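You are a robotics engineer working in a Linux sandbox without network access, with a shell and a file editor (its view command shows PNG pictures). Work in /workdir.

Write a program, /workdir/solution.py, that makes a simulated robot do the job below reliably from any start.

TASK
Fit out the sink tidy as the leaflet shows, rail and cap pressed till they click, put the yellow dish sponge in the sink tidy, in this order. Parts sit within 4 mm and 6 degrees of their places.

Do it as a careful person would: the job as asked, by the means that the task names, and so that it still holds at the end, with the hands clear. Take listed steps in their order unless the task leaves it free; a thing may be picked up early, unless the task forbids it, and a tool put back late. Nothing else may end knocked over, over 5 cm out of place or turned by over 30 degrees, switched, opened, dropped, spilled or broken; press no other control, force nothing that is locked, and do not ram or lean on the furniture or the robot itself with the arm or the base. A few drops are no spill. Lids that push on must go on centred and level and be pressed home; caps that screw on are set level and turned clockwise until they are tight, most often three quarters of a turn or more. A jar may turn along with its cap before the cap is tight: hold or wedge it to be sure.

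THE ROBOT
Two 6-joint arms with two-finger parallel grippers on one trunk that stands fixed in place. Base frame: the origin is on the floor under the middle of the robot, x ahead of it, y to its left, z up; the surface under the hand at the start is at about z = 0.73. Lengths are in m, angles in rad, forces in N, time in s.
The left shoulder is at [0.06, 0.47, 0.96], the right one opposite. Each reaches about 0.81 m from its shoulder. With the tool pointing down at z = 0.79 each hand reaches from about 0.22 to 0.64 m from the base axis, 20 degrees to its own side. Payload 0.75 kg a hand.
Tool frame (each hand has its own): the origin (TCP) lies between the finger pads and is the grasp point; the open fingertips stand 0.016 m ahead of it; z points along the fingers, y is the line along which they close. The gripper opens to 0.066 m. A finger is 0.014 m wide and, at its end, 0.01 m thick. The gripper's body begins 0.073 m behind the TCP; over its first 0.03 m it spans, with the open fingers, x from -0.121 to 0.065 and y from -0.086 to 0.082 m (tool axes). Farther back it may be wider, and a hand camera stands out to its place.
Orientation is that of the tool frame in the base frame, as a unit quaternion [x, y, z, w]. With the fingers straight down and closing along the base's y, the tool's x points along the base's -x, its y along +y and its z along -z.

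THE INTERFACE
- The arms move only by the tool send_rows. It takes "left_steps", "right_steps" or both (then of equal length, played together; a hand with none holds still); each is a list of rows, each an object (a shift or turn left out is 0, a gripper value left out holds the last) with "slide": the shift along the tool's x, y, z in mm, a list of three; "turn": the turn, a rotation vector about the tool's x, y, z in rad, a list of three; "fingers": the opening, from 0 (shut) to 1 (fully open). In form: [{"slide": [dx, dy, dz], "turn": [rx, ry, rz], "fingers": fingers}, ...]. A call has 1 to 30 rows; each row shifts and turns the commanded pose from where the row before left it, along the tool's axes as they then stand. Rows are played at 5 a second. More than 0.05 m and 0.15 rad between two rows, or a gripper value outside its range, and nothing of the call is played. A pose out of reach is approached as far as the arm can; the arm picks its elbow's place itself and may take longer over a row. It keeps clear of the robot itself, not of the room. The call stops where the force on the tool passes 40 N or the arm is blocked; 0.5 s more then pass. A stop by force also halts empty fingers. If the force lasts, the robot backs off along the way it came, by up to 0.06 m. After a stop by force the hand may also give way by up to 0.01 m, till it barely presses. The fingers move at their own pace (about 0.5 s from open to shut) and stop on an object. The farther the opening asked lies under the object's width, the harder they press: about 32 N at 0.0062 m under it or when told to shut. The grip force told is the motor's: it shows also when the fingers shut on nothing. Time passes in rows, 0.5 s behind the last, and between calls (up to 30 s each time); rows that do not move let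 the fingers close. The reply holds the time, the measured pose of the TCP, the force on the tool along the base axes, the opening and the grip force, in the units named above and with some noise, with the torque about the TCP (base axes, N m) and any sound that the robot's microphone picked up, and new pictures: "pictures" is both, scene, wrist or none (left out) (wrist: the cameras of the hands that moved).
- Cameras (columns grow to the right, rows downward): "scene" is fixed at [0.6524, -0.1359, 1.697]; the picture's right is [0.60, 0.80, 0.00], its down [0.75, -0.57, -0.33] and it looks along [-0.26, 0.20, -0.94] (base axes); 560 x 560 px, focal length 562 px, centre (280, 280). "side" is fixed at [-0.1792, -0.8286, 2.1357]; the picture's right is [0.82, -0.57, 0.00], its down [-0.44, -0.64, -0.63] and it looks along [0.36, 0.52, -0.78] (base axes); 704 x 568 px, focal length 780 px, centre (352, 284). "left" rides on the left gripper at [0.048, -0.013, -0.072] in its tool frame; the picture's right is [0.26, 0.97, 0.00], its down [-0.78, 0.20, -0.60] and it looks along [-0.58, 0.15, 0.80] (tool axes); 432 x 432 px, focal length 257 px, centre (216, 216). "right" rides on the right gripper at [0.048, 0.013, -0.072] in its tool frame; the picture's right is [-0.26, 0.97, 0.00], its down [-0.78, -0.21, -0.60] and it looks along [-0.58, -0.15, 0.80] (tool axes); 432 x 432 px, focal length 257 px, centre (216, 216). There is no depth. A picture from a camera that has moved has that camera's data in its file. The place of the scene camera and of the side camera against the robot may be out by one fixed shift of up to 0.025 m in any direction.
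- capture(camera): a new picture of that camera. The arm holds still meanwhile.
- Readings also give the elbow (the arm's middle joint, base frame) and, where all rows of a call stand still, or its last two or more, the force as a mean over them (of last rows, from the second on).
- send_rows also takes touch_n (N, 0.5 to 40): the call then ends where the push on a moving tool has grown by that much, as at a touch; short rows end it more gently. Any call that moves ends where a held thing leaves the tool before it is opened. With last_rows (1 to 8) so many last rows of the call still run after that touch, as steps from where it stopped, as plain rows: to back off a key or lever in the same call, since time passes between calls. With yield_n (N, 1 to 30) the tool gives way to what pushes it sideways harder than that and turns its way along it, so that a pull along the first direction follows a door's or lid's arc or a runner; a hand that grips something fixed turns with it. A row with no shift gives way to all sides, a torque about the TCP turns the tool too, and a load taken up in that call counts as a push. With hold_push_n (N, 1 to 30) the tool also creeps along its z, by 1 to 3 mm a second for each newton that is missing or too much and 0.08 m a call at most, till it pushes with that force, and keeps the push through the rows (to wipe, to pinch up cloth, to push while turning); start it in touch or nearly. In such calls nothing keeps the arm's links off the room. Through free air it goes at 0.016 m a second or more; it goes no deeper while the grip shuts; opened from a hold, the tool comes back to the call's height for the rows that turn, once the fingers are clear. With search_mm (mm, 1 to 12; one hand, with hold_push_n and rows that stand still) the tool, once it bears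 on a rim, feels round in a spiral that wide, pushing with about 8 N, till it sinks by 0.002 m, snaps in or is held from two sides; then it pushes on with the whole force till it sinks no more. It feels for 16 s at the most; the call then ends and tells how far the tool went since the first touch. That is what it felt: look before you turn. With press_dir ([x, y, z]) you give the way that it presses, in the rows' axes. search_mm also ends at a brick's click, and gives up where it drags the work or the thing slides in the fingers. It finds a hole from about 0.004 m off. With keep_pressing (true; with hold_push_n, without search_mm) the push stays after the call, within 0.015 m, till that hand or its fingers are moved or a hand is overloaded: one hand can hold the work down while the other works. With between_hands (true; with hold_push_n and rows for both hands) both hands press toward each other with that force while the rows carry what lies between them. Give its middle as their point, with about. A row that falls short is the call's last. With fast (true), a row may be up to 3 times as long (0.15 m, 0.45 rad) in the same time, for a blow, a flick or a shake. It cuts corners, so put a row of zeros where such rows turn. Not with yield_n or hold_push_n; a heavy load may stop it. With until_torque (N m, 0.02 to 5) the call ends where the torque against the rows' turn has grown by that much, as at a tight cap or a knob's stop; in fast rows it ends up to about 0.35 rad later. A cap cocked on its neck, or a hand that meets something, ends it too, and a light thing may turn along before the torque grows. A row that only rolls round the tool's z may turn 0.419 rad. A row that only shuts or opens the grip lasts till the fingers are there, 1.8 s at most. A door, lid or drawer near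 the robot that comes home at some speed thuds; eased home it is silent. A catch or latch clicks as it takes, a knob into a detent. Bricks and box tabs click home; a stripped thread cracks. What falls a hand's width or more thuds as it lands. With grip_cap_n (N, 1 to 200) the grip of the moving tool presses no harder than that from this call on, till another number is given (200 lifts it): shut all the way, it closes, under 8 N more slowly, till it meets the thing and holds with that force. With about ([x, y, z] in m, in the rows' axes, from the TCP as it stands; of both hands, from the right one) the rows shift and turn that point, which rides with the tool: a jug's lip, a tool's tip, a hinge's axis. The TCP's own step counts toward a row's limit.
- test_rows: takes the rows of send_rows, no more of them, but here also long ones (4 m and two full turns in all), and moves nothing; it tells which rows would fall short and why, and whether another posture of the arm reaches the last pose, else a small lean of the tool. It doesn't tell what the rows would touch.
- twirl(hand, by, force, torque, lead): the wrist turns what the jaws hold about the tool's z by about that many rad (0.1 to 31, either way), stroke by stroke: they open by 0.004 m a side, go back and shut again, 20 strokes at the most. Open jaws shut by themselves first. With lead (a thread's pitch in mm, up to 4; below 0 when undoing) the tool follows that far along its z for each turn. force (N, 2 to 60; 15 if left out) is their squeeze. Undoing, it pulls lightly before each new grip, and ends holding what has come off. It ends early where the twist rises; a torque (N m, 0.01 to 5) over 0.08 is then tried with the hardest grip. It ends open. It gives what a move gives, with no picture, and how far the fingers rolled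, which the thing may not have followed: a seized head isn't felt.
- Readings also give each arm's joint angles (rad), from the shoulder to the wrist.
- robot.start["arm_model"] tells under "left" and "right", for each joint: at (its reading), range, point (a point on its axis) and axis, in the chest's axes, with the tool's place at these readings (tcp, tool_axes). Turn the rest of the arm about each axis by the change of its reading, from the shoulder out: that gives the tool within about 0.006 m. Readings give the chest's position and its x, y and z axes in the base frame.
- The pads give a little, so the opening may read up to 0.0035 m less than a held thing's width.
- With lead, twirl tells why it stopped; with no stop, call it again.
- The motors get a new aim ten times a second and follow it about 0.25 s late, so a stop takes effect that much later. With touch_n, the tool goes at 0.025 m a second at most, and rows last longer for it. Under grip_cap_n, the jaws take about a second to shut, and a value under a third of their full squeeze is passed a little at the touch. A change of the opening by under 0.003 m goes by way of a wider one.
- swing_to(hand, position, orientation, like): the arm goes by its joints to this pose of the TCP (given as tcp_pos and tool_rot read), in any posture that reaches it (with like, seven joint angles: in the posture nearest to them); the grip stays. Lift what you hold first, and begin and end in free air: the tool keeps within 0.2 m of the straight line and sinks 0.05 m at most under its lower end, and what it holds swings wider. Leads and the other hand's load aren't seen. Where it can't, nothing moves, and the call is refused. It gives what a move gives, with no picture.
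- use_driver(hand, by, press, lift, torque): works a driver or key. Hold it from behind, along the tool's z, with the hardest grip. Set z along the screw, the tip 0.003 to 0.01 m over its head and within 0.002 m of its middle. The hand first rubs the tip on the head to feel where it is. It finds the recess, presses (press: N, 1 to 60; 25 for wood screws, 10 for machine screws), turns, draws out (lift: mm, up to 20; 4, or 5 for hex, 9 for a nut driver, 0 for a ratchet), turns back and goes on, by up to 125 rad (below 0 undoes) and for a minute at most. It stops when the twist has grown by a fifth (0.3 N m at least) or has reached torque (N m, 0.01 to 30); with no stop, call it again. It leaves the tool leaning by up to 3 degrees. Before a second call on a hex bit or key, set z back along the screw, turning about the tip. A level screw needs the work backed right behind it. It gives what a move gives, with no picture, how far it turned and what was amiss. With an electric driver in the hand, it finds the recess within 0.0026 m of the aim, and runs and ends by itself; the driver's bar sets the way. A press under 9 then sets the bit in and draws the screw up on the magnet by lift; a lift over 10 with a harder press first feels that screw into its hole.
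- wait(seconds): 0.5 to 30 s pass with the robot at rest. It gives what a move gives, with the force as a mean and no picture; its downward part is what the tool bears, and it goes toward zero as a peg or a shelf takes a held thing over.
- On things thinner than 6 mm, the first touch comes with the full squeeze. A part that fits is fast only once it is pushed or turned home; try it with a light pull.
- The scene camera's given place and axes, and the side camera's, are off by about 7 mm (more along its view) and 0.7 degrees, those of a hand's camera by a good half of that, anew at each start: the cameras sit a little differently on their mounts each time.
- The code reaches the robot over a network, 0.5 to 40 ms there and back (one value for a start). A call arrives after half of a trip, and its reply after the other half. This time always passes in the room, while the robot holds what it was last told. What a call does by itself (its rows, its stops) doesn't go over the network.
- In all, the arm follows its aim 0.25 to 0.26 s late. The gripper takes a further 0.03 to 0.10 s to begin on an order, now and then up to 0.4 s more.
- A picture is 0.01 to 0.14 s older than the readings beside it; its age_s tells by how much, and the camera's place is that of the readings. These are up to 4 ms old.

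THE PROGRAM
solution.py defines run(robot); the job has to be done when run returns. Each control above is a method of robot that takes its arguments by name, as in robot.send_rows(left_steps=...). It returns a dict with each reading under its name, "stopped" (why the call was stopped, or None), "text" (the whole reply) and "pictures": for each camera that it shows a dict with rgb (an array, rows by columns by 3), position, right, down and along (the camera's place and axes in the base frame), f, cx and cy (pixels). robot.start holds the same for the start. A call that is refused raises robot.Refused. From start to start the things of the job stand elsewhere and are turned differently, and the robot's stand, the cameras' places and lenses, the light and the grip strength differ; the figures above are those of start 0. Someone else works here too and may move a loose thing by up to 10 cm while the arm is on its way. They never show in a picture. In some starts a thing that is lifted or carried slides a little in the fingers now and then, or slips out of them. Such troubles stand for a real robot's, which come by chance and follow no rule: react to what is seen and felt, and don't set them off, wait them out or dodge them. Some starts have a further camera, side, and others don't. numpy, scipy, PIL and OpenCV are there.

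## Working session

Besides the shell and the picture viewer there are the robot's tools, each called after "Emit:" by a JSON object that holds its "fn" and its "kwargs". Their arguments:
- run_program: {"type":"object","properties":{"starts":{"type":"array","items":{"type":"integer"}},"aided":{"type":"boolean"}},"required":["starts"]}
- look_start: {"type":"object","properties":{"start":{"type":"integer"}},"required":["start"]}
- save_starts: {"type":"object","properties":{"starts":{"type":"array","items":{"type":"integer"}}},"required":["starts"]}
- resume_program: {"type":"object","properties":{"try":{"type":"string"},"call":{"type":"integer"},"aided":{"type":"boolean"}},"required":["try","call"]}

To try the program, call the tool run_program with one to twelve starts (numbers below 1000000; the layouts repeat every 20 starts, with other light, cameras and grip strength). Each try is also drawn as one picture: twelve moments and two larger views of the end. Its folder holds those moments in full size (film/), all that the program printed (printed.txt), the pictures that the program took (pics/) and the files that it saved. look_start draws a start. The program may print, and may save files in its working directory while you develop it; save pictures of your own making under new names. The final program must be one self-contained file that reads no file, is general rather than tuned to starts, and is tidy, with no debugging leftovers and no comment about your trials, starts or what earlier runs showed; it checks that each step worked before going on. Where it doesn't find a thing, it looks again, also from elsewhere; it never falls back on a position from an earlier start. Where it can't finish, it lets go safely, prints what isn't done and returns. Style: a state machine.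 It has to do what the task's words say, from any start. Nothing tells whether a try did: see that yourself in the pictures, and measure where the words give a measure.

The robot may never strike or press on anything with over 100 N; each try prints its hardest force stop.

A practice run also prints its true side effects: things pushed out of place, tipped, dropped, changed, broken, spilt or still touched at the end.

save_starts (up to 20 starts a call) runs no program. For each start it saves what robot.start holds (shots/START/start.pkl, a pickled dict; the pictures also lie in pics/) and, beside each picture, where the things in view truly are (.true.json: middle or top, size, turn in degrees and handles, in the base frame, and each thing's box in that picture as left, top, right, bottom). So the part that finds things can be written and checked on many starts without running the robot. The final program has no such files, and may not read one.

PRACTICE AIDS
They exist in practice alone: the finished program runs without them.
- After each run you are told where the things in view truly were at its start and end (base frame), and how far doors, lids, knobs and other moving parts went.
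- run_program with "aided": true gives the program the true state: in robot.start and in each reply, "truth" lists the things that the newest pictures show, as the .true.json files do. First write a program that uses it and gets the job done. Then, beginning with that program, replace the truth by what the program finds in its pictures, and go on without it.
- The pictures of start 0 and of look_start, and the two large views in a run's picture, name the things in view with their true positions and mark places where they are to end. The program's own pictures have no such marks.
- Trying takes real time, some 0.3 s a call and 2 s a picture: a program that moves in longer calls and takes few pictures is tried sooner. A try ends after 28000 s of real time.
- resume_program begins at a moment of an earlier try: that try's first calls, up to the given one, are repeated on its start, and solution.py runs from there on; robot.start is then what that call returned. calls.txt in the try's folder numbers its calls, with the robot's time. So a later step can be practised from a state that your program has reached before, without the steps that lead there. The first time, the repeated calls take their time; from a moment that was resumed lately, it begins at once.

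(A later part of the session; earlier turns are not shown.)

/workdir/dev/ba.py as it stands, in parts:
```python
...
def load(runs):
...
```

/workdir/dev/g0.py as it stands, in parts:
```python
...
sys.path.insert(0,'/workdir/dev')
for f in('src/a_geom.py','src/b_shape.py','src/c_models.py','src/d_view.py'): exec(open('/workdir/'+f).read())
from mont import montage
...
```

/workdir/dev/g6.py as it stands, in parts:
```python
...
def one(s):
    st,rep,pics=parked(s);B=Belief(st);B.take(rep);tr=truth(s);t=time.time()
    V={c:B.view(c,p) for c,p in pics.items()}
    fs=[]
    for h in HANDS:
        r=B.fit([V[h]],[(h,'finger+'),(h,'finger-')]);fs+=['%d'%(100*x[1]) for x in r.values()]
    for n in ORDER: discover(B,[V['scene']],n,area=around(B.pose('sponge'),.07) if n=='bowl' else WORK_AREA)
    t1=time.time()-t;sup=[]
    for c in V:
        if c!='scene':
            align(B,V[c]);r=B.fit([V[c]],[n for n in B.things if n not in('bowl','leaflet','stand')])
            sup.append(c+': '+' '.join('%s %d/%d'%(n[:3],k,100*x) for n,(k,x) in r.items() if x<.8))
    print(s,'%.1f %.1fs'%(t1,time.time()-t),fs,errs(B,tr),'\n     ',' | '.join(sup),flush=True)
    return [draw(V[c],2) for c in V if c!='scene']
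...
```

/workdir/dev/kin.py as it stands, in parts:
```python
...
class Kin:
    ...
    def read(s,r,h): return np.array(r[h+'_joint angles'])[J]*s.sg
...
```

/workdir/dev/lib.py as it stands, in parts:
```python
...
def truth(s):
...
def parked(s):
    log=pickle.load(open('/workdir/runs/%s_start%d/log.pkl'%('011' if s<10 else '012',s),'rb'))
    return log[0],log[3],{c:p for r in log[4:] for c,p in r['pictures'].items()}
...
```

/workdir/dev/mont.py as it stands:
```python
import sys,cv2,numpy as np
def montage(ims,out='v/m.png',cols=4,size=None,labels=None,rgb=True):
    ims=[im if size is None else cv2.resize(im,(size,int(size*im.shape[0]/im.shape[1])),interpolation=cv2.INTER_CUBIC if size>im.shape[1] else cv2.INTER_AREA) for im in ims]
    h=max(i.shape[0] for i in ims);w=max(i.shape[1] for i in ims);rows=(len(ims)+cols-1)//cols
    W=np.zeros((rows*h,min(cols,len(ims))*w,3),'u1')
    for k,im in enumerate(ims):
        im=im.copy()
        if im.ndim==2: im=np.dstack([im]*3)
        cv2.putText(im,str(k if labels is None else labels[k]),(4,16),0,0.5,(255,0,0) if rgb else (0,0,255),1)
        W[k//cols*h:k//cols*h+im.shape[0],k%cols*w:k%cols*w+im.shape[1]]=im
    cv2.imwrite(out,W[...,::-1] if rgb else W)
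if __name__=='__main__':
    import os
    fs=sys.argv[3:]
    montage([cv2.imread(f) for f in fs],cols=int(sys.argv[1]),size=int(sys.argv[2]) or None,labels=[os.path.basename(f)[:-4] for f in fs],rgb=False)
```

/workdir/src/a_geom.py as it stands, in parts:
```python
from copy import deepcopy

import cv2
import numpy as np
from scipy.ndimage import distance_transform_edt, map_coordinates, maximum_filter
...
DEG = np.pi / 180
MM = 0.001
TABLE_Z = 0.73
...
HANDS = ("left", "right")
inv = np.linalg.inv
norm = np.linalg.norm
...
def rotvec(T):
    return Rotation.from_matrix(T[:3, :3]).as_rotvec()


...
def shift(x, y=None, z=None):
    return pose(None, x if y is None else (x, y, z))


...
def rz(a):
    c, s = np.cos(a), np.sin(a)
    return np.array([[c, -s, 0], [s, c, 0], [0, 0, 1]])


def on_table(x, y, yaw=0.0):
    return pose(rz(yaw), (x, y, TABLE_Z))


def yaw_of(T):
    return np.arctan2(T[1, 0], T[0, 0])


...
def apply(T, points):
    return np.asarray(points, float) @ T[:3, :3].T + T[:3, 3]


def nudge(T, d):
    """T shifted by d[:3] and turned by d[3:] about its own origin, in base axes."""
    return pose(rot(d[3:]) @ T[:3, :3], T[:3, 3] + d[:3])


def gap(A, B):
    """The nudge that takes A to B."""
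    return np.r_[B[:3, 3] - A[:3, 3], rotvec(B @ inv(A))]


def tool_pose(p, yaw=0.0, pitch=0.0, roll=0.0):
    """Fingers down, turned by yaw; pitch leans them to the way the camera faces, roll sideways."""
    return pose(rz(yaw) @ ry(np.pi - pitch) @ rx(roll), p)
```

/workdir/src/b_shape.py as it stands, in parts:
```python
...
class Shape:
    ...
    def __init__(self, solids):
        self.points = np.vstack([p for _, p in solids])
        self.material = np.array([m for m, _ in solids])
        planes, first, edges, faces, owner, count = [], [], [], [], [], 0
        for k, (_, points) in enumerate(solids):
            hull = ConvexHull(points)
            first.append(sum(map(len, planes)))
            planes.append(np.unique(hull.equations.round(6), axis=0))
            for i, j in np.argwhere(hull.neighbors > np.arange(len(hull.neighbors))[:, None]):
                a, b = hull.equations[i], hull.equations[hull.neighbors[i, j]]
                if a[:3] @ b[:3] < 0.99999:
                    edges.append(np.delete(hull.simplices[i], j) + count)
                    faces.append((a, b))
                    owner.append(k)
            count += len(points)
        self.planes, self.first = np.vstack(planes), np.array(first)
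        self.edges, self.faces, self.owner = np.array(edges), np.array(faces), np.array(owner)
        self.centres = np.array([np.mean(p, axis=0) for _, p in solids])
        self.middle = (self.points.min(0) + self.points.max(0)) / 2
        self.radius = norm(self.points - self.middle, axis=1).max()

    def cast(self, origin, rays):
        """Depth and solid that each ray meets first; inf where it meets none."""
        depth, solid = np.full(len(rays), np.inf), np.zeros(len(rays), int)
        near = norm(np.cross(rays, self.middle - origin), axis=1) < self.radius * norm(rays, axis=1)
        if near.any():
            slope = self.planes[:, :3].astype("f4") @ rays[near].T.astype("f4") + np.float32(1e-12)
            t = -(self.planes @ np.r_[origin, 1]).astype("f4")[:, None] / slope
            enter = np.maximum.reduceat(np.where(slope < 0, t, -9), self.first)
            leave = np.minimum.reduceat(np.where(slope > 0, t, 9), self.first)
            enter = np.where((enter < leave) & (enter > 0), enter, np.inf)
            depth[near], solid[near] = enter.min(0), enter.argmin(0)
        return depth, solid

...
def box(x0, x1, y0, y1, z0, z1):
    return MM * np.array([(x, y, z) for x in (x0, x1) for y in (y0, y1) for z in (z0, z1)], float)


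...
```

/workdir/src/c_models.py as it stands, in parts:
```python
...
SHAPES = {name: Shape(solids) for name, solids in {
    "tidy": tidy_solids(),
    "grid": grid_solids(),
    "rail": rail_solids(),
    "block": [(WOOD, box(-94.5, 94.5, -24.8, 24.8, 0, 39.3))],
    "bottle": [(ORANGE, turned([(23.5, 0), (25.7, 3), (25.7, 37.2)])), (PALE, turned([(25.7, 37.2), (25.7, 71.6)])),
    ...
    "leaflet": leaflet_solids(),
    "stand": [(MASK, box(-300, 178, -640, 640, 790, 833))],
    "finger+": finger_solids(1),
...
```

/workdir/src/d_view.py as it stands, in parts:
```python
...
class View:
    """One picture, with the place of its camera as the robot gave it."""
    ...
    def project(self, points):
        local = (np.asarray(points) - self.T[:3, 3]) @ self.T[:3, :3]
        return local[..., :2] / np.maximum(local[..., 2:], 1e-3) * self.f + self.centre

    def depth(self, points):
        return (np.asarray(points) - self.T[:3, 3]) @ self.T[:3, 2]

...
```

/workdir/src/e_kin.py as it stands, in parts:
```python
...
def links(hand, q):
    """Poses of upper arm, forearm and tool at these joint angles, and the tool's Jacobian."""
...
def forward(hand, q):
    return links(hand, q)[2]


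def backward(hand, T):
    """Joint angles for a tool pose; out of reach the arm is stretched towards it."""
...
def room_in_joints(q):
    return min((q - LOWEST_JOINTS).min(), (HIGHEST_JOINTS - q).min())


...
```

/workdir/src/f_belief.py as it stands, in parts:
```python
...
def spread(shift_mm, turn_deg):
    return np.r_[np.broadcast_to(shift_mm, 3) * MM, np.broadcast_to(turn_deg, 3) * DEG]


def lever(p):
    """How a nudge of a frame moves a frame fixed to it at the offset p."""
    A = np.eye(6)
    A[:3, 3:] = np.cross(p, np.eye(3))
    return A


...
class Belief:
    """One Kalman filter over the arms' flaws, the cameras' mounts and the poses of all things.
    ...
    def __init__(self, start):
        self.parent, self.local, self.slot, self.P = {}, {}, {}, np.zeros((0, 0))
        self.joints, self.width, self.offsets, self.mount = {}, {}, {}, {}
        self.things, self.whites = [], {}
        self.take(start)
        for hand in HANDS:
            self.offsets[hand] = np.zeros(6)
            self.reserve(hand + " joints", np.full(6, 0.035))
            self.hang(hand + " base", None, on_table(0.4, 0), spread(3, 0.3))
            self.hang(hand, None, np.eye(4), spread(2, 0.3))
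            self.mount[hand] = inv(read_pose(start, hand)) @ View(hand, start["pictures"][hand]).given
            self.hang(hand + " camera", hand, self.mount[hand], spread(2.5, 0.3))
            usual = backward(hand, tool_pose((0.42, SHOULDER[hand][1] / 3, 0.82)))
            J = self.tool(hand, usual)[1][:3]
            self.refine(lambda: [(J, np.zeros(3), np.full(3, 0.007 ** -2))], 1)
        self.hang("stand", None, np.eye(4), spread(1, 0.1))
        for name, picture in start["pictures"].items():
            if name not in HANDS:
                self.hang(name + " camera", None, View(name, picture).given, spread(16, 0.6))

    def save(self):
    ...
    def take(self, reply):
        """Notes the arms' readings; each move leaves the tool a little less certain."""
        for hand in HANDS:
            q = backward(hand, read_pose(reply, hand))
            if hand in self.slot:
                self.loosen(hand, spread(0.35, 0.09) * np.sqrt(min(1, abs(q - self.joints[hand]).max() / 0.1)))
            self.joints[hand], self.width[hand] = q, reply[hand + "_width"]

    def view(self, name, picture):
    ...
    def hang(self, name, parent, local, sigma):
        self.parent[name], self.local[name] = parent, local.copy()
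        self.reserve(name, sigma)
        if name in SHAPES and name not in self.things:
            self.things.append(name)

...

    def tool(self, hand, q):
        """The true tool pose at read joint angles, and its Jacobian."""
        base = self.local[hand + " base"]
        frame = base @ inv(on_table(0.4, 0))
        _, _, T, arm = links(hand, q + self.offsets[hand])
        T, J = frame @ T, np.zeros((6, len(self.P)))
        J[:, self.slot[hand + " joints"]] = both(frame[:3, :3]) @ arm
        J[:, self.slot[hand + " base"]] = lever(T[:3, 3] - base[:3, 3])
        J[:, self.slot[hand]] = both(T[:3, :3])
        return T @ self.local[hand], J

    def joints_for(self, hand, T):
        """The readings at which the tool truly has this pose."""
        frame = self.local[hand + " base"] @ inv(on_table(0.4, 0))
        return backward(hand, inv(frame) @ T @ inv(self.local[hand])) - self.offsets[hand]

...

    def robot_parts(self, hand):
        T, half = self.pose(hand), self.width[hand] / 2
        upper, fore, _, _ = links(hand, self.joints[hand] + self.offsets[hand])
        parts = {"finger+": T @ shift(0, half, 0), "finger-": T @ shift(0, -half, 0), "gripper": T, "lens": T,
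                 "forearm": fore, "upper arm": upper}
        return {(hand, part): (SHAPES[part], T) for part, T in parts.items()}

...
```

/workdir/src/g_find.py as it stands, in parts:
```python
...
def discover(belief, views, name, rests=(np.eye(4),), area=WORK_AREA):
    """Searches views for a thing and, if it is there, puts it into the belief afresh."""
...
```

```bash
cd /workdir && cat > src/h_arm.py <<'E'
# ---------------------------------------------------------------- driving an arm

PLAY = 0.75 * np.array([0.006, 0.012, 0.009, 0.003, 0.003, 0.004])
FULL_WIDTH = 0.066


def between(hand, a, b, step):
    """Joint angles from a (left out) to b, close enough together to make one row each."""
    shares = np.linspace(0, 1, 2 + int(abs(b - a).max() / 0.03))
    poses = [forward(hand, a + s * (b - a)) for s in shares]
    gaps = [gap(A, B) for A, B in zip(poses, poses[1:])]
    cost = np.cumsum([0] + [max(norm(d[:3]) / step, norm(d[3:]) / 0.14, 1e-9) for d in gaps])
    return [a + s * (b - a) for s in np.interp(np.linspace(0, cost[-1], 1 + int(np.ceil(cost[-1])))[1:], cost, shares)]


class Arm:
    """Drives one arm by joint angles, making up for its sag and the play in its joints."""

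    def __init__(self, robot, belief, hand):
        self.robot, self.belief, self.hand = robot, belief, hand
        self.sag = np.array([0, -0.023, -0.01, 0, 0, 0])
        self.command = self.q + self.sag
        self.reply = robot.start

    @property
    def q(self):
        return self.belief.joints[self.hand]

    @property
    def pose(self):
        return self.belief.pose(self.hand)

    @property
    def width(self):
        return self.belief.width[self.hand]

    def swing(self, q):
        T = forward(self.hand, q + self.sag)
        self.reply = self.robot.swing_to(hand=self.hand, position=list(T[:3, 3]),
                                         orientation=list(Rotation.from_matrix(T[:3, :3]).as_quat()))
        self.belief.take(self.reply)
        self.command = q + self.sag

    def send(self, rows, **options):
        """Plays the rows; tells whether all of them were played."""
        for k in range(0, len(rows), 30):
            self.reply = self.robot.send_rows(**{self.hand + "_steps": rows[k:k + 30]}, **options)
            self.belief.take(self.reply)
            if self.reply["stopped"]:
                self.command = self.q + self.sag
                return False
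        return True

    def play(self, commands, step=0.04, rest=1, **options):
        rows = []
        for command in commands:
            for q in between(self.hand, self.command, command, step):
                change = inv(forward(self.hand, self.command)) @ forward(self.hand, q)
                rows.append({"slide": list(change[:3, 3] / MM), "turn": list(rotvec(change))})
                self.command = q
        return self.send(rows + [{"slide": [0, 0, 0]}] * rest, **options)

    def follow(self, path, step=0.04, learn=True, **options):
        """Goes through the joint angles of the path, taking up the play before each change of way."""
        commands, last, way = [], self.q, np.full(6, 9.0)
        for q in path:
            before, way = way, np.clip((q - last) / 0.0015, -1, 1)
            if abs(way - before).max() > 1:
                commands.append(last + self.sag + way * PLAY)
            commands.append(q + self.sag + way * PLAY)
            last = q
        done = self.play(commands, step, **options)
        if done and learn:
            moved = abs(way) == 1
            self.sag[moved] = (self.command - way * PLAY - self.q)[moved]
        return done

    def line(self, *poses, **options):
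        """Goes along straight lines through the given true poses of the tool."""
        path, start = [], self.pose
        for end in poses:
            change = gap(start, end)
            count = 1 + int(norm(change[:3]) / 0.015)
            path += [self.belief.joints_for(self.hand, nudge(start, change * (k + 1) / count)) for k in range(count)]
            start = end
        return self.follow(path, **options)

    def settle(self, goal, point=(0, 0, 0), tolerance=1.0 * MM, tries=4):
        """Corrects what is left between the tool and a pose, chiefly at a point of the tool frame."""
        weights = np.array([1, 1, 0.6, 0.15, 0.15, 0.15])
        for _ in range(tries):
            A = weights[:, None] * lever(self.pose[:3, :3] @ point)
            error = A @ gap(self.pose, goal)
            note("settle", error / MM)  # dev
            if norm(error) < tolerance:
                break
            J = A @ links(self.hand, self.q + self.belief.offsets[self.hand])[3]
            if not self.follow([self.q + np.linalg.solve(J.T @ J + 0.03 ** 2 * np.eye(6), J.T @ error)], rest=2):
                return False
        return True

    def grip(self, width, **options):
        return self.send([{"fingers": float(np.clip(width / FULL_WIDTH, 0, 1))}], **options)


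E
cat > src/i_plan.py <<'E'
# ---------------------------------------------------------------- planning

PARK = {hand: backward(hand, tool_pose((0.28, side * 0.45, 1.05), -side * 70 * DEG)) for hand, side in zip(HANDS, (1, -1))}
OTHER = dict(zip(HANDS, HANDS[::-1]))
BERTH = {"leaflet": 0.018, "bowl": 0.006, "stand": 0.012, "arm": 0.025}
BACK_OFF = 0.07


def raised(T, height):
    return shift(0, 0, height) @ T


def backed(T, distance=BACK_OFF):
    return T @ shift(0, 0, -distance)


def within_reach(hand, T):
    wrist = T[:3, 3] - WRIST * T[:3, 2] - SHOULDER[hand]
    return shift(wrist * min(0, 0.58 / norm(wrist) - 1)) @ T


def strain(q):
    """How awkward a posture is; infinite if the arm cannot take it."""
    room = room_in_joints(q)
    if room < 0.03:
        return np.inf
    return 4 * max(0, 0.3 - room) + 2 * max(0, 1.0 - q[2]) ** 2 + 2 * max(0, 0.7 - q[4]) ** 2 + 0.1 * q[3] ** 2


def crowding(clearance):
    return np.inf if clearance < 0.002 else 2 * max(0, 1 - clearance / 0.015) ** 2


class Room:
    """What one hand must keep clear of, as points on the surfaces of things and of the other arm."""

    def __init__(self, belief, hand, without=(), more=()):
        self.belief, self.hand = belief, hand
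        bodies = [(SHAPES[name], belief.pose(name), BERTH.get(name, 0)) for name in belief.things
                  if name not in without and belief.parent[name] != hand]
        bodies += [(shape, T, BERTH["arm"]) for shape, T in [*belief.robot_parts(OTHER[hand]).values(), *more]]
        self.dots = np.vstack([apply(T, shape.dots) for shape, T, _ in bodies])
        self.berth = np.concatenate([np.full(len(shape.dots), berth) for shape, _, berth in bodies])

    def distance(self, shape, T):
        near = np.square(self.dots - apply(T, shape.middle)).sum(1) < (shape.radius + 0.06) ** 2
        return (shape.distance(apply(inv(T), self.dots[near])) - self.berth[near]).min() if near.any() else 0.05

    def clearance(self, q, width, load=None):
        """The least distance of the hand, and of a load (shape, pose in the hand), from all else."""
        parts = self.belief.robot_parts(self.hand, q, width)
        del parts[self.hand, "upper arm"]
        bodies = list(parts.values()) + ([(load[0], parts[self.hand, "gripper"][1] @ load[1])] if load else [])
        return min(min(self.distance(shape, T), apply(T, shape.points)[:, 2].min() - TABLE_Z + 0.002) for shape, T in bodies)

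    def route(self, goal, load=None):
        """Joint angles that lead to the goal, as low over the things as leaves good room."""
        hand, start, width = self.hand, self.belief.joints[self.hand], self.belief.width[self.hand]
        ends = [(forward(hand, q)[:3, 3], 0.8 * self.clearance(q, width, load)) for q in (start, goal)]

        def lifted(q, z):
            T = forward(hand, q)
            return np.clip(backward(hand, within_reach(hand, raised(T, max(0, z - T[2, 3])))), LOWEST_JOINTS, HIGHEST_JOINTS)

        def slack(path, worst):
            least = 0
            for a, b in zip([start] + path, path):
                for q in between(hand, a, b, 0.02):
                    p = forward(hand, q)[:3, 3]
                    need = min(0.03, *(room + 0.25 * norm(p - end) for end, room in ends))
                    least = min(least, self.clearance(q, width, load) - need)
                    if least < worst:
                        return least
            return least
        best, most = None, -np.inf
        for detour in ([], [PARK[hand]]):
            for z in np.arange(min(p[2] for p, _ in ends), 1.12, 0.035):
                path = [lifted(start, z), *detour, lifted(goal, z), goal]
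                room = slack(path, most)
                if room > most:
                    best, most = path, room
                if most > -0.002:
                    return best
        note("tight route", most)  # dev
        return best if most > -0.02 else None


def cheapest(options, extra, limit=np.inf):
    """The least (cost, option) of options given as (first cost, option), with a dearer cost added where it matters."""
    best = (limit, None)
    for cost, option in sorted(options, key=lambda entry: entry[0]):
        if cost >= best[0]:
            break
        cost += extra(option)
        if cost < best[0]:
            best = (cost, option)
    return best if best[1] is not None else (np.inf, None)


def best_pose(room, poses, moves, width, limit=np.inf):
    """Of tool poses given as (cost, pose), the one from which the given small moves are made with most ease."""
    options = []
    for cost, T in poses:
        joints = [room.belief.joints_for(room.hand, T)]
        if strain(joints[0]) < np.inf:
            joints += [room.belief.joints_for(room.hand, move(T)) for move in moves]
            options.append((cost + max(map(strain, joints)), (T, joints)))
    cost, option = cheapest(options, lambda option: max(crowding(room.clearance(q, width)) for q in option[1]), limit)
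    return cost, option and option[0]


def best_viewpoint(belief, hand, targets, more=(), shunned=()):
    """Joint angles at which the hand's camera sees all target points from close by, and not along a shunned way."""
    room, centre = Room(belief, hand, more=more), np.mean(targets, axis=0)
    hiding = [(SHAPES[name], belief.pose(name)) for name in belief.things] + list(belief.robot_parts(OTHER[hand]).values())
    options = []
    for yaw, slope, lean, distance in product(np.arange(-180, 180, 15) * DEG, np.array([25, 38, 52, 65]) * DEG,
                                              np.array([18, 38]) * DEG, (0.17, 0.22, 0.28, 0.36, 0.45)):
        way = rz(yaw) @ [np.cos(slope), 0, -np.sin(slope)]
        T = tool_pose(centre - distance * way, yaw, np.pi / 2 - slope - lean) @ shift(-belief.mount[hand][:3, 3])
        q = belief.joints_for(hand, T)
        cost = 0.5 * strain(q) + 5 * distance + sum(2 * abs(way @ other) ** 4 for other in shunned)
        if cost < np.inf:
            options.append((cost, q))

    def hindrance(q):
        if room.clearance(q, FULL_WIDTH) < 0.015:
            return np.inf
        parts = belief.robot_parts(hand, q, FULL_WIDTH)
        camera = parts[hand, "gripper"][1] @ belief.mount[hand]
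        rays, local = targets - camera[:3, 3], apply(inv(camera), targets)
        hidden = abs(local[:, :2]).max(1) > 0.72 * local[:, 2]
        for shape, T in hiding + [parts[hand, "finger+"], parts[hand, "finger-"]]:
            hidden |= shape.cast(apply(inv(T), camera[:3, 3]), rays @ T[:3, :3])[0] < 1 - 0.012 / norm(rays, axis=1)
        return 4 * hidden.mean()
    return cheapest(options, hindrance)


E
python3 - <<'E'
def sub(f,a,b):
    s=open(f).read(); assert a in s,(f,a); open(f,'w').write(s.replace(a,b,1))
sub('src/a_geom.py','from copy import deepcopy\n','from copy import deepcopy\nfrom functools import cached_property\nfrom itertools import product\n')
sub('src/b_shape.py','''    def cast(self''','''    @cached_property
    def dots(self):
        """Points all over the surface."""
        spacing, dots = np.clip(self.radius / 18, 0.005, 0.015), []
        for corners in self.solids:
            for a, b, c in corners[ConvexHull(corners).simplices]:
                n = 1 + int(max(norm(b - a), norm(c - a)) / spacing)
                u, v = np.triu_indices(n + 1)
                dots.append(a + np.outer(u, b - a) / n + np.outer(n - v, c - a) / n)
        dots = np.vstack(dots)
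        return dots[np.unique((dots / spacing).round(), axis=0, return_index=True)[1]]

    def cast(self''')
sub('src/b_shape.py','''        self.points = np.vstack([p for _, p in solids])
''','''        self.solids = [points for _, points in solids]
        self.points = np.vstack(self.solids)
''')
sub('src/f_belief.py','''    def robot_parts(self, hand):
        T, half = self.pose(hand), self.width[hand] / 2
        upper, fore, _, _ = links(hand, self.joints[hand] + self.offsets[hand])
''','''    def robot_parts(self, hand, q=None, width=None):
        """The parts of an arm as key: (shape, pose), as it stands or at other readings."""
        q, half = (self.joints[hand], self.width[hand] / 2) if q is None else (q, width / 2)
        upper, fore, T, _ = links(hand, q + self.offsets[hand])
        T = self.footing(hand) @ T @ self.local[hand]
''')
sub('src/f_belief.py','''        base = self.local[hand + " base"]
        frame = base @ inv(on_table(0.4, 0))
''','''        base, frame = self.local[hand + " base"], self.footing(hand)
''')
sub('src/f_belief.py','''        frame = self.local[hand + " base"] @ inv(on_table(0.4, 0))
        return backward(hand, inv(frame) @ T @ inv(self.local[hand])) - self.offsets[hand]''','''        return backward(hand, inv(self.footing(hand)) @ T @ inv(self.local[hand])) - self.offsets[hand]''')
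sub('src/f_belief.py','''    def tool(self, hand, q):''','''    def footing(self, hand):
        """How the arm as a whole stands off its given place."""
        return self.local[hand + " base"] @ shift(-0.4, 0, -TABLE_Z)

    def tool(self, hand, q):''')
sub('src/f_belief.py','''        for name, picture in start["pictures"].items():
            if name not in HANDS:
                self.hang(name + " camera", None, View(name, picture).given, spread(16, 0.6))
''','''        self.hang("scene camera", None, View("scene", start["pictures"]["scene"]).given, spread(16, 0.6))
''')
sub('src/c_models.py','box(-300, 178, -640, 640, 790, 833)','box(-60, 178, -640, 640, 790, 833)')
E
sed -i "s/V={c:B.view(c,p) for c,p in pics.items()}/V={c:B.view(c,p) for c,p in pics.items() if c!='side'}/" dev/g6.py
cat >> dev/lib.py <<'E'
def note(*a): print(*a)
E
cat > dev/t5.py <<'E'
from lib import *
for n,s in SHAPES.items(): t=time.time();print(n,len(s.dots),len(s.planes),'%.2f'%(time.time()-t),end=' | ')
E
./py dev/t5.py
```

```text
tidy 1304 234 0.06 | grid 803 250 0.06 | rail 474 158 0.05 | block 1134 6 0.01 | bottle 909 202 0.05 | cap 147 64 0.02 | brush 667 212 0.05 | sponge 851 12 0.01 | bowl 1884 288 0.07 | leaflet 903 48 0.01 | stand 3366 6 0.03 | finger+ 353 20 0.00 | finger- 353 20 0.00 | gripper 1780 18 0.01 | lens 470 6 0.00 | forearm 1050 6 0.01 | upper arm 1050 6 0.01 | 
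```

```bash
cd /workdir && cat > src/j_steps.py <<'E'
# ---------------------------------------------------------------- the steps of the leaflet

def spins(count):
    return [pose(rz(2 * np.pi * k / count)) for k in range(count)]


def grasps(points, yaws, pitches=(-30, -15, 0, 10, 20, 30, 40, 50), rolls=(0,)):
    """Tool poses in a thing's frame, each with a cost for its lean."""
    return [((pitch / 45) ** 2 + (roll / 35) ** 2, tool_pose(np.array(point) * MM, yaw * DEG, pitch * DEG, roll * DEG))
            for point, yaw, pitch, roll in product(points, yaws, pitches, rolls)]


@dataclass
class Step:
    name: str
    base: str           # the thing that it goes into or onto
    seats: list         # its poses on the base when it is home
    symmetry: list
    grasps: list
    square: tuple       # its axes that shut fingers turn square to the line along which they close
    width: float        # between the fingers
    depth: float        # from first meeting the base to being home
    marks: list         # points of the base at which it enters, in mm
    clicks: bool = False

    def nearest_seat(self, local):
        """The seat that is closest to a pose on the base."""
        if self.name in ROUND:
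            return pose(rz(yaw_of(local)), self.seats[0][:3, 3])
        return min(self.seats, key=lambda seat: norm(gap(seat, local) * [1, 1, 1, 0.1, 0.1, 0.1]))


def seats(points, count):
    return [shift(np.array(point) * MM) @ spin for point in points for spin in spins(count)]


STEPS = [
    Step("grid", "tidy", seats([(-30.5, 0, 4)], 2), spins(2), grasps([(87, 0, 53)], (90, -90)), (1, 2), 0.0116, 0.031,
         [(x, y, 45) for x in (-119, 58) for y in (-57, 57)]),
    Step("rail", "tidy", seats([(-31.1, 73.6, 5)], 2), spins(2),
         grasps([(0, 0, 111)], (0,), (-15, 0, 10, 20, 30, 40), (-40, -28, -15, 0, 15, 28, 40)), (0,), 0.0144, 0.03,
         [(x, 73.6, z) for x in (-106.2, 44) for z in (37, 70)], clicks=True),
    Step("bottle", "tidy", seats([(94.5, 31.2, 3)], 24), spins(24), grasps([(0, 0, 68)], (0,)), (2,), 0.0514, 0.032,
         [(94.5, 31.2, 40)]),
    Step("cap", "bottle", seats([(0, 0, 96.9)], 24), spins(24), grasps([(0, 0, 19)], (0,)), (2,), 0.0272, 0.0095,
         [(0, 0, 108)], clicks=True),
    Step("brush", "tidy", seats([(94.5, -31.2, 3)], 24), spins(24), grasps([(0, 0, 69)], (0,)), (2,), 0.0374, 0.032,
         [(94.5, -31.2, 40)]),
    Step("sponge", "tidy", seats([(-30, 0, 11), (-50, 0, 11), (-10, 0, 11)], 24), spins(2), grasps([(0, 0, 25)], (0,)), (0, 2),
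         0.054, 0.024, [(-30, 0, 40)]),
]
HOVER = 0.012


def opening(step):
    return min(step.width + 0.024, FULL_WIDTH)


def plan_place(room, step, grasp, limit=np.inf):
    """The cost and the tool pose of the easiest way to seat a thing that is held with this grasp."""
    base = room.belief.pose(step.base)
    return best_pose(room, [(0, base @ seat @ grasp) for seat in step.seats],
                     (lambda T: raised(T, step.depth + HOVER), backed), opening(step), limit)


def plan_pick(belief, step):
    """The hand and the grasp that make both taking and seating the thing easiest."""
    rooms = {hand: Room(belief, hand, without=[step.name]) for hand in HANDS}
    thing, best, least = belief.pose(step.name), None, np.inf
    for lean, grasp in sorted(step.grasps, key=lambda entry: entry[0]):
        for hand, room in rooms.items():
            taking, T = best_pose(room, [(lean, thing @ spin @ grasp) for spin in step.symmetry],
                                  (backed, lambda T: raised(T, 0.05)), opening(step), least)
            if taking < least:
                cost = taking + plan_place(room, step, grasp, least - taking)[0]
                if cost < least:
                    best, least = (hand, inv(thing) @ T), cost
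    note("plan", step.name, least, best and best[0])  # dev
    return best


E
sed -i 's/^from functools/from dataclasses import dataclass\nfrom functools/' src/a_geom.py
python3 - <<'E'
def sub(f,a,b):
    s=open(f).read(); assert a in s,(f,a); open(f,'w').write(s.replace(a,b,1))
sub('/workdir/src/i_plan.py','apply(T, shape.points)[:, 2].min() - TABLE_Z + 0.002)','6 * (apply(T, shape.points)[:, 2].min() - TABLE_Z))')
E
cat > dev/p1.py <<'E'
exec(open("/workdir/dev/lib.py").read())
def note(*a): pass
from multiprocessing import Pool
def one(s):
    st,rep,pics=parked(s);B=Belief(st);B.take(rep);tr=truth(s);t=time.time()
    discover(B,[B.view('scene',pics['scene'])],'leaflet')
    if 'bowl' not in tr: tr['bowl']=on_table(*(tr['sponge'][:2,3]+[0,.042]))
    for n,T in tr.items():
        if n!='leaflet': B.hang(n,None,T,spread(.5,.3))
    out=[]
    for step in STEPS:
        t=time.time();p=plan_pick(B,step)
        if p is None: out.append(step.name+' NONE');G=None
        else:
            h,G=p;room=Room(B,h,without=[step.name]);c,T=plan_place(room,step,G);P=B.pose(step.name)@G
            pit=np.arcsin(-G[2,0])/DEG;rol=np.arcsin(G[2,1])/DEG;q=B.joints_for(h,P)
            out.append('%s %s p%.0f%s %.1f/%.0f+%.1f/%.0f'%(step.name[:3],h[0],pit,' r%.0f'%rol if abs(rol)>1 else '',strain(q),1e3*room.clearance(q,opening(step)),c,1e3*room.clearance(B.joints_for(h,T),opening(step))))
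        B.hang(step.name,step.base,step.seats[0],spread(.5,.3))
        out[-1]+=' %.0fs'%(time.time()-t)
    print(s,' | '.join(out),flush=True)
Pool(2).map(one,list(map(int,sys.argv[1:] or range(20))),1)
E
./py dev/p1.py
```

```text
1 gri r p-15 0.9/33+0.5/8 1s | rai r p10 0.0/50+0.0/50 0s | bot r p10 0.0/37+0.0/15 0s | cap r p0 0.0/20+0.2/11 1s | bru r p0 0.0/19+0.0/17 0s | sponge NONE 0s
0 gri l p-15 0.4/31+0.4/9 0s | rai r p30 r-13 0.0/44+0.4/50 0s | bot r p10 0.0/41+0.0/15 0s | cap r p0 0.0/20+0.2/11 1s | bru r p0 0.0/50+0.0/17 0s | sponge NONE 2s
2 gri l p10 0.0/30+0.4/8 0s | rai r p30 r-13 0.0/44+0.0/50 0s | bot r p0 0.0/25+0.0/15 0s | cap r p-15 0.0/22+0.2/10 1s | bru r p30 0.4/34+0.1/13 1s | sponge NONE 2s
3 gri r p20 0.3/9+0.6/8 0s | rai r p10 0.1/50+0.0/50 0s | bot r p0 0.0/50+0.0/15 0s | cap r p-15 0.0/16+0.2/10 1s | bru r p0 0.0/45+0.0/17 0s | sponge NONE 0s
5 gri l p-15 0.4/26+0.4/9 0s | rail NONE 0s | bot r p20 0.0/40+0.1/15 0s | cap r p-15 0.0/18+0.5/10 1s | bru r p20 0.0/47+0.0/17 0s | sponge NONE 2s
4 gri l p-15 0.3/32+0.4/9 0s | rai r p30 r-13 0.0/44+0.3/50 0s | bot r p0 0.0/30+0.0/17 0s | cap r p0 0.0/14+0.2/11 1s | bru r p0 0.0/50+0.0/17 0s | sponge NONE 2s
7 gri l p10 0.0/36+0.4/8 0s | rai r p20 r-14 0.0/46+0.1/50 0s | bot r p0 0.0/26+0.0/15 0s | cap r p0 0.0/14+0.2/11 1s | bru r p0 0.0/28+0.0/17 0s | sponge NONE 1s
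6 gri r p-30 0.5/17+0.5/8 0s | rai r p10 r-15 0.0/50+0.0/50 0s | bot r p0 0.0/28+0.0/15 0s | cap r p0 0.0/17+0.2/11 2s | bru r p0 0.0/50+0.0/17 0s | sponge NONE 1s
8 gri r p10 0.7/8+0.5/8 0s | rai r p10 0.0/50+0.0/50 0s | bot r p0 0.0/30+0.0/15 0s | cap r p-15 0.0/22+0.2/10 1s | bru r p0 0.0/30+0.0/17 0s | sponge NONE 0s
9 gri r p-15 0.0/16+0.6/8 0s | rai r p0 0.0/50+0.0/50 0s | bot r p-15 0.1/29+0.0/21 1s | cap r p-15 0.0/19+0.2/10 1s | bru r p0 0.0/40+0.0/17 0s | sponge NONE 0s
10 gri l p-30 1.0/5+0.3/9 0s | rai r p20 r-14 0.1/46+0.0/50 0s | bot r p0 0.0/50+0.0/15 0s | cap r p30 1.1/5+0.5/8 0s | bru r p0 0.0/50+0.0/17 0s | sponge NONE 0s
12 gri r p20 0.5/32+0.5/8 0s | rai r p-15 0.0/50+0.0/50 0s | bot r p0 0.0/32+0.0/15 0s | cap r p0 0.0/17+0.2/11 1s | bru r p0 0.0/50+0.0/17 0s | sponge NONE 0s
11 gri r p20 0.1/15+0.5/8 0s | rai r p0 0.0/50+0.0/41 0s | bot r p0 0.0/35+0.3/17 1s | cap r p-15 0.0/22+0.2/10 1s | bru r p10 0.1/19+0.7/8 1s | sponge NONE 0s
13 gri l p0 0.0/29+0.4/8 0s | rai r p-15 0.0/50+0.0/50 0s | bot r p0 0.0/26+0.0/15 0s | cap r p-30 0.0/12+0.2/11 1s | bru r p0 0.0/39+0.0/17 0s | sponge NONE 1s
14 gri l p20 0.3/26+0.5/8 0s | rai r p0 r-15 0.0/50+0.0/50 0s | bottle NONE 1s | cap r p-30 0.0/17+0.4/11 1s | brush NONE 0s | sponge NONE 1s
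15 gri r p20 0.0/28+0.5/8 0s | rai r p10 0.0/50+0.0/50 0s | bot r p0 0.0/26+0.0/15 0s | cap r p-15 0.0/16+0.2/10 1s | bru r p0 0.0/41+0.0/17 0s | sponge NONE 2s
16 gri r p-15 0.4/16+0.5/8 0s | rai r p10 0.0/50+0.0/50 0s | bot r p0 0.0/31+0.0/15 0s | cap r p0 0.0/14+0.2/11 1s | bru r p0 0.0/50+0.0/17 0s | sponge NONE 0s
17 gri l p10 0.0/29+0.4/8 0s | rai r p20 0.0/50+0.0/50 0s | bot r p0 0.0/50+0.0/15 0s | cap r p0 0.0/20+0.2/11 1s | brush NONE 0s | sponge NONE 2s
18 gri l p10 0.0/8+0.5/8 0s | rai r p20 r-14 0.0/46+0.0/50 0s | bot r p0 0.0/42+0.0/15 0s | cap r p-30 0.0/9+0.2/11 2s | bru r p0 0.0/27+0.0/19 0s | sponge NONE 1s
19 gri l p-30 0.9/12+1.1/8 0s | rai r p-15 r14 0.2/50+0.0/50 0s | bot r p10 0.0/50+1.2/8 1s | cap r p-15 0.0/22+0.4/10 0s | brush NONE 1s | sponge NONE 0s
```

```bash
cd /workdir && cat > dev/p2.py <<'E'
exec(open("/workdir/dev/lib.py").read())
def note(*a): pass
def who(B,h,q,w,wo):
    best=(9,)
    for n in B.things:
        if n in wo: continue
        r=Room(B,h,without=[x for x in B.things if x!=n])
        for k,(sh,T) in B.robot_parts(h,q,w).items():
            if k[1]!='upper arm': best=min(best,(round(r.distance(sh,T)*1e3),n,k[1]))
    return best
for a in sys.argv[1:]:
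    s,name,h=a.split(':');s=int(s)
    st,rep,pics=parked(s);B=Belief(st);B.take(rep);tr=truth(s)
    discover(B,[B.view('scene',pics['scene'])],'leaflet')
    if 'bowl' not in tr: tr['bowl']=on_table(*(tr['sponge'][:2,3]+[0,.042]))
    for n,T in tr.items():
        if n!='leaflet': B.hang(n,None,T,spread(.5,.3))
    for step in STEPS:
        if step.name==name: break
        B.hang(step.name,step.base,step.seats[0],spread(.5,.3))
    print(a);room=Room(B,h,without=[name]);w=opening(step)
    for c,G in step.grasps:
        o=[]
        for lab,Ts,mv in(('pick',[B.pose(name)@S@G for S in step.symmetry],(backed,lambda T:raised(T,.05))),('place',[B.pose(step.base)@S@G for S in step.seats],(backed,lambda T:raised(T,step.depth+HOVER)))):
            Q=[[B.joints_for(h,m(T)) for m in(lambda T:T,)+mv] for T in Ts];ok=[q for q in Q if max(map(strain,q))<np.inf]
            if not ok: o.append(lab+' unreachable');continue
            cl=[[room.clearance(x,w) for x in q] for q in ok];i=np.argmax(np.min(cl,1));j=np.argmin(cl[i])
            o.append('%s n%d str%.1f %s %d'%(lab,len(ok),max(map(strain,ok[i])),who(B,h,ok[i][j],w,[name]),j))
        if 'unreachable' not in ''.join(o) or name!='rail': print('  p%.0f r%.0f'%(np.arcsin(-G[2,0])/DEG,np.arcsin(G[2,1])/DEG),*o)
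E
./py dev/p2.py 0:sponge:left 14:bottle:right 14:brush:right 17:brush:right 19:brush:right 5:rail:right
```

```text
0:sponge:left
  p-30 r0 pick n1 str0.1 (-30, 'bowl', 'gripper') 0 place n46 str0.0 (9,) 0
  p-15 r0 pick n2 str0.7 (-6, 'bowl', 'gripper') 0 place n66 str0.0 (9,) 0
  p0 r0 pick n2 str0.0 (7, 'bowl', 'finger-') 0 place n66 str0.0 (0, 'rail', 'lens') 0
  p10 r0 pick n2 str0.8 (6, 'bowl', 'finger+') 0 place n66 str0.0 (0, 'rail', 'gripper') 0
  p20 r0 pick n2 str0.9 (1, 'bowl', 'finger+') 0 place n64 str0.0 (9,) 0
  p30 r0 pick n1 str1.0 (-9, 'bowl', 'lens') 0 place n46 str0.0 (9,) 0
  p40 r0 pick n1 str1.1 (-16, 'bowl', 'lens') 0 place n39 str0.1 (9,) 0
  p50 r0 pick unreachable place n29 str0.2 (4, 'stand', 'lens') 1
14:bottle:right
  p-30 r0 pick n21 str0.9 (9,) 0 place n5 str0.6 (0, 'rail', 'finger-') 0
  p-15 r0 pick n23 str0.4 (9,) 0 place unreachable
  p0 r0 pick n22 str0.0 (9,) 0 place unreachable
  p10 r0 pick n21 str0.0 (9,) 0 place unreachable
  p20 r0 pick n21 str0.0 (9,) 0 place n3 str1.2 (-4, 'rail', 'lens') 0
  p30 r0 pick n18 str0.2 (9,) 0 place n6 str0.6 (-1, 'rail', 'finger+') 0
  p40 r0 pick n18 str0.3 (9,) 0 place n7 str0.4 (-5, 'rail', 'gripper') 0
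  p50 r0 pick n13 str0.2 (9,) 0 place n5 str0.7 (-13, 'rail', 'gripper') 0
14:brush:right
  p-30 r0 pick n21 str0.2 (9,) 0 place n2 str1.3 (-8, 'cap', 'finger-') 0
  p-15 r0 pick n23 str0.0 (9,) 0 place unreachable
  p0 r0 pick n22 str0.0 (9,) 0 place unreachable
  p10 r0 pick n21 str0.0 (9,) 0 place unreachable
  p20 r0 pick n20 str0.2 (9,) 0 place unreachable
  p30 r0 pick n18 str0.2 (9,) 0 place n3 str1.3 (-7, 'cap', 'finger+') 0
  p40 r0 pick n17 str0.2 (9,) 0 place n5 str1.0 (-6, 'bottle', 'finger+') 0
  p50 r0 pick n15 str0.4 (9,) 0 place n4 str0.9 (-5, 'bottle', 'finger+') 0
17:brush:right
  p-30 r0 pick n2 str1.2 (-7, 'leaflet', 'finger-') 0 place n21 str0.0 (0, 'bottle', 'finger-') 0
  p-15 r0 pick unreachable place n23 str0.0 (4, 'cap', 'gripper') 0
  p0 r0 pick unreachable place n22 str0.0 (9,) 0
  p10 r0 pick unreachable place n22 str0.0 (9,) 0
  p20 r0 pick unreachable place n21 str0.0 (7, 'stand', 'lens') 0
  p30 r0 pick n3 str1.3 (-18, 'leaflet', 'finger+') 0 place n18 str0.0 (3, 'bottle', 'finger+') 0
  p40 r0 pick n5 str0.9 (-1, 'leaflet', 'finger+') 0 place n16 str0.7 (-1, 'stand', 'gripper') 0
  p50 r0 pick n3 str0.8 (0, 'leaflet', 'finger+') 0 place n13 str1.3 (-7, 'bottle', 'finger-') 0
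19:brush:right
  p-30 r0 pick n20 str0.8 (9,) 0 place n4 str0.9 (-7, 'cap', 'gripper') 0
  p-15 r0 pick n22 str0.6 (9,) 0 place unreachable
  p0 r0 pick n22 str0.0 (9,) 0 place unreachable
  p10 r0 pick n22 str0.0 (9,) 0 place unreachable
  p20 r0 pick n19 str1.2 (9,) 0 place n3 str1.1 (0, 'cap', 'finger+') 0
  p30 r0 pick n16 str0.8 (9,) 0 place n6 str0.4 (-4, 'cap', 'finger+') 0
  p40 r0 pick n16 str0.8 (9,) 0 place n7 str1.2 (-6, 'bottle', 'finger+') 0
  p50 r0 pick n16 str1.4 (9,) 0 place n5 str1.1 (-5, 'bottle', 'finger+') 0
5:rail:right
```

```bash
cd /workdir && python3 - <<'E'
def sub(f,a,b):
    s=open(f).read(); assert a in s,(f,a); open(f,'w').write(s.replace(a,b,1))
f='src/j_steps.py'
sub(f,'''    """Tool poses in a thing's frame, each with a cost for its lean."""
    return [((pitch / 45) ** 2 + (roll / 35) ** 2, tool_pose(np.array(point) * MM, yaw * DEG, pitch * DEG, roll * DEG))
            for point, yaw, pitch, roll in product(points, yaws, pitches, rolls)]''','''    """Tool poses in a thing's frame, each with a cost for its lean and for being off the first point."""
    return [((pitch / 45) ** 2 + (roll / 35) ** 2 + (norm(np.subtract(point, points[0])) / 32) ** 2,
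             tool_pose(np.array(point) * MM, yaw * DEG, pitch * DEG, roll * DEG))
            for point, yaw, pitch, roll in product(points, yaws, pitches, rolls)]''')
sub(f,'grasps([(0, 0, 111)], (0,), (-15, 0, 10, 20, 30, 40), (-40, -28, -15, 0, 15, 28, 40))','grasps([(0, 0, 111), (-30, 0, 111)], (0,), (-15, 0, 10, 20, 30, 40, 48), (-40, -28, -15, 0, 15, 28, 40))')
sub(f,'grasps([(0, 0, 25)], (0,))','grasps([(0, 0, 25), (-15, 0, 25), (15, 0, 25)], (0,))')
sub(f,'''def opening(step):
    return min(step.width + 0.024, FULL_WIDTH)


''','')
sub(f,'''    def nearest_seat''','''    @property
    def wide(self):
        return min(self.width + 0.02, FULL_WIDTH)

    @property
    def loose(self):
        return self.width + 0.009

    def nearest_seat''')
sub(f,'backed), opening(step), limit)','backed), step.loose, limit)')
sub(f,'0.05)), opening(step), least)','0.05)), step.wide, least)')
sub('src/i_plan.py','"leaflet": 0.018, "bowl": 0.006','"leaflet": 0.01, "bowl": 0.004')
E
sed -i 's/room.clearance(q,opening(step))/room.clearance(q,step.wide)/; s/B.joints_for(h,T),opening(step)/B.joints_for(h,T),step.loose/; s/ %.0fs.%(time.time()-t)/ x%.0f'"'"'%(G[0,3]*1e3) if G is not None and abs(G[0,3])>.001 else '"''"'/' dev/p1.py; ./py dev/p1.py
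```

```text
1 gri r p-15 0.9/33+0.7/7 x-87 | rai r p10 0.0/50+0.0/50 | bot r p10 0.0/37+0.0/17 | cap r p0 0.0/20+0.5/8 | bru r p0 0.0/19+0.0/17 | sponge NONE
0 gri l p-15 0.4/33+0.4/9 x-87 | rai r p30 r-13 0.0/44+0.4/50 | bot r p10 0.0/41+0.0/17 | cap r p0 0.0/20+0.5/8 | bru r p0 0.0/50+0.0/17 | spo l p0 0.0/6+0.0/13 x15
3 gri r p-30 0.0/13+1.0/8 x87 | rai r p10 0.1/50+0.0/50 | bot r p0 0.0/50+0.0/17 | cap r p-15 0.0/16+0.5/8 | bru r p0 0.0/46+0.0/17 | sponge NONE
2 gri l p-15 0.0/33+0.4/9 x-87 | rai r p30 r-13 0.0/44+0.0/50 | bot r p0 0.0/25+0.0/17 | cap r p-15 0.0/22+0.5/8 | bru r p30 0.4/42+0.1/13 | spo l p0 0.0/7+0.0/13 x-15
4 gri l p-15 0.3/34+0.4/9 x-87 | rai r p30 r-13 0.0/44+0.3/50 | bot r p0 0.0/30+0.0/17 | cap r p0 0.0/15+0.5/8 | bru r p0 0.0/50+0.0/17 | spo l p0 0.0/6+0.0/13 x-15
5 gri l p-15 0.4/28+0.4/9 x-87 | rai r p40 r-21 0.1/40+0.8/38 x30 | bot r p20 0.0/40+0.1/15 | cap r p-30 0.0/30+0.4/8 | bru r p20 0.0/47+0.0/17 | spo l p0 0.0/6+0.0/13 x15
6 gri r p-30 0.5/17+0.5/8 x87 | rai r p10 r-15 0.0/50+0.0/50 | bot r p0 0.0/28+0.0/17 | cap r p0 0.0/17+0.5/7 | bru r p0 0.0/50+0.0/17 | spo l p0 0.0/6+1.1/10 x15
8 gri r p10 0.7/8+0.8/6 x87 | rai r p10 0.0/50+0.0/50 | bot r p0 0.0/30+0.0/17 | cap r p-15 0.0/22+0.5/8 | bru r p0 0.0/30+0.0/17 | spo l p20 0.0/2+0.8/9
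7 gri l p0 0.2/49+0.7/6 x-87 | rai r p20 r-14 0.0/46+0.1/50 | bot r p0 0.0/26+0.0/17 | cap r p0 0.0/14+0.5/7 | bru r p0 0.0/28+0.0/17 | spo l p0 0.0/6+1.1/4 x15
10 gri l p-30 1.0/7+0.3/9 x-87 | rai r p20 r-14 0.1/46+0.0/50 | bot r p0 0.0/50+0.0/17 | cap r p30 1.1/6+0.8/6 | bru r p0 0.0/50+0.0/17 | spo l p20 0.0/6+1.5/7 x15
9 gri r p-15 0.0/18+0.7/7 x87 | rai r p0 0.0/50+0.0/50 | bot r p-15 0.1/29+0.0/21 | cap r p-15 0.0/19+0.5/8 | bru r p0 0.0/40+0.0/17 | sponge NONE
12 gri r p-30 0.2/17+0.5/8 x87 | rai r p-15 0.0/50+0.0/50 | bot r p0 0.0/32+0.0/17 | cap r p0 0.0/17+0.5/8 | bru r p0 0.0/50+0.0/17 | spo l p20 0.0/7+1.6/5 x-15
11 gri r p20 0.1/16+0.7/6 x-87 | rai r p0 0.0/50+0.0/48 | bot r p0 0.0/35+0.3/17 | cap r p-15 0.0/22+0.5/8 | bru r p10 0.1/19+0.7/8 | sponge NONE
14 gri l p-30 0.1/15+0.5/8 x-87 | rai r p0 r-15 0.0/50+0.0/50 | bottle NONE | cap r p-30 0.0/18+0.7/8 | brush NONE | sponge NONE
13 gri l p0 0.0/32+0.7/6 x-87 | rai r p-15 0.0/50+0.0/50 | bot r p0 0.0/26+0.0/17 | cap r p-30 0.0/12+0.4/9 | bru r p0 0.0/39+0.0/17 | spo l p20 0.6/7+0.6/7 x-15
15 gri r p20 0.0/28+0.8/6 x87 | rai r p10 0.0/50+0.0/50 | bot r p0 0.0/26+0.0/17 | cap r p-15 0.0/16+0.5/8 | bru r p0 0.0/41+0.0/17 | spo l p0 0.0/7+0.3/10 x15
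16 gri r p-15 0.4/16+0.6/7 x87 | rai r p10 0.0/50+0.0/50 | bot r p0 0.0/31+0.0/17 | cap r p0 0.0/14+0.5/8 | bru r p0 0.0/50+0.0/17 | spo l p20 0.4/2+0.8/9
17 gri l p-15 0.0/34+0.4/9 x-87 | rai r p20 0.0/50+0.0/50 | bot r p0 0.0/50+0.0/17 | cap r p0 0.0/20+0.5/8 | brush NONE | spo l p0 0.0/6+0.2/10 x15
18 gri l p10 0.0/16+0.8/6 x-87 | rai r p20 r-14 0.0/46+0.0/50 | bot r p0 0.0/42+0.0/17 | cap r p-30 0.0/9+0.4/9 | bru r p0 0.0/27+0.0/19 | sponge NONE
19 gri l p-30 0.9/16+1.1/8 x-87 | rai r p-15 r14 0.2/50+0.0/50 | bot r p10 0.0/50+1.2/7 | cap r p-15 0.0/22+0.7/7 | brush NONE | sponge NONE
```

```bash
cd /workdir && sed -i 's/best=(9,)/best=(99,)/; s/w=opening(step)/w=step.wide/; s/Q=\[\[B.joints_for/w=step.wide if lab=="pick" else step.loose;Q=[[B.joints_for/' dev/p2.py && ./py dev/p2.py 14:bottle:right 14:brush:right 17:brush:right 19:brush:right | grep -v unreach
cat > dev/t6.py <<'E'
from lib import *
ims=[]
for s,h in((8,'right'),(10,'left'),(9,'left'),(14,'right'),(4,'left'),(17,'left'),(11,'right'),(19,'left')):
    st,rep,pics=parked(s)
    if s in(9,11,19): pics=st['pictures'];rep=st
    B=Belief(st);B.take(rep);v=View('side',pics['side'])
    T=B.pose(h);c=v.project(apply(T,[0,0,-.07]));r=.15*v.f/v.depth(T[:3,3]);z=480/(2*r)
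    M=np.array([[z,0,240-z*c[0]],[0,z,240-z*c[1]]])
    im=cv2.warpAffine(np.uint8(255*(v.rgb/255)**.5),M,(480,480),flags=cv2.INTER_CUBIC)
    for k,(sh,P) in B.robot_parts(h).items():
        if 'arm' in k[1]: continue
        Q=v.project(apply(P,sh.points))@M[:,:2].T+M[:,2]
        for a,b in sh.edges: cv2.line(im,tuple(np.int32(Q[a])),tuple(np.int32(Q[b])),(0,255,0),1,cv2.LINE_AA)
    ims.append(im)
montage(ims,out='v/a.png',cols=4,size=480)
E
./py dev/t6.py
```

```text
14:bottle:right
  p-30 r0 pick n21 str0.9 (50, 'block', 'finger+') 0 place n5 str0.6 (0, 'rail', 'finger-') 0
  p20 r0 pick n21 str0.0 (50, 'block', 'finger+') 0 place n3 str1.2 (-4, 'rail', 'lens') 0
  p30 r0 pick n18 str0.2 (50, 'block', 'finger+') 0 place n6 str0.6 (-1, 'rail', 'finger+') 0
  p40 r0 pick n18 str0.3 (50, 'block', 'finger+') 0 place n7 str0.4 (-5, 'rail', 'finger+') 0
  p50 r0 pick n13 str0.2 (50, 'block', 'finger+') 0 place n5 str0.7 (-13, 'rail', 'gripper') 0
14:brush:right
  p-30 r0 pick n21 str0.2 (49, 'tidy', 'finger+') 0 place n2 str1.3 (-4, 'bottle', 'finger-') 0
  p30 r0 pick n18 str0.2 (50, 'block', 'finger+') 0 place n3 str1.3 (-4, 'bottle', 'finger+') 0
  p40 r0 pick n17 str0.2 (50, 'block', 'finger+') 0 place n5 str1.0 (1, 'bottle', 'finger+') 0
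  p50 r0 pick n15 str0.4 (50, 'block', 'finger+') 0 place n4 str0.9 (1, 'bottle', 'finger+') 0
17:brush:right
  p-30 r0 pick n2 str1.2 (1, 'leaflet', 'finger-') 0 place n21 str0.0 (5, 'bottle', 'finger-') 0
  p30 r0 pick n3 str1.3 (-10, 'leaflet', 'finger+') 0 place n18 str0.0 (6, 'bottle', 'finger+') 0
  p40 r0 pick n5 str0.9 (9, 'leaflet', 'finger+') 0 place n16 str0.7 (-1, 'stand', 'gripper') 0
  p50 r0 pick n3 str0.8 (8, 'leaflet', 'finger+') 0 place n13 str1.3 (-4, 'bottle', 'finger-') 0
19:brush:right
  p-30 r0 pick n20 str0.8 (50, 'block', 'finger+') 0 place n4 str0.9 (-4, 'bottle', 'finger-') 0
  p20 r0 pick n19 str1.2 (50, 'block', 'finger+') 0 place n3 str1.1 (-1, 'cap', 'finger+') 0
  p30 r0 pick n16 str0.8 (50, 'block', 'finger+') 0 place n6 str0.9 (-4, 'bottle', 'finger+') 0
  p40 r0 pick n16 str0.8 (50, 'block', 'finger+') 0 place n7 str1.2 (1, 'bottle', 'finger+') 0
  p50 r0 pick n16 str1.4 (50, 'block', 'finger+') 0 place n5 str1.1 (1, 'bottle', 'finger+') 0
```

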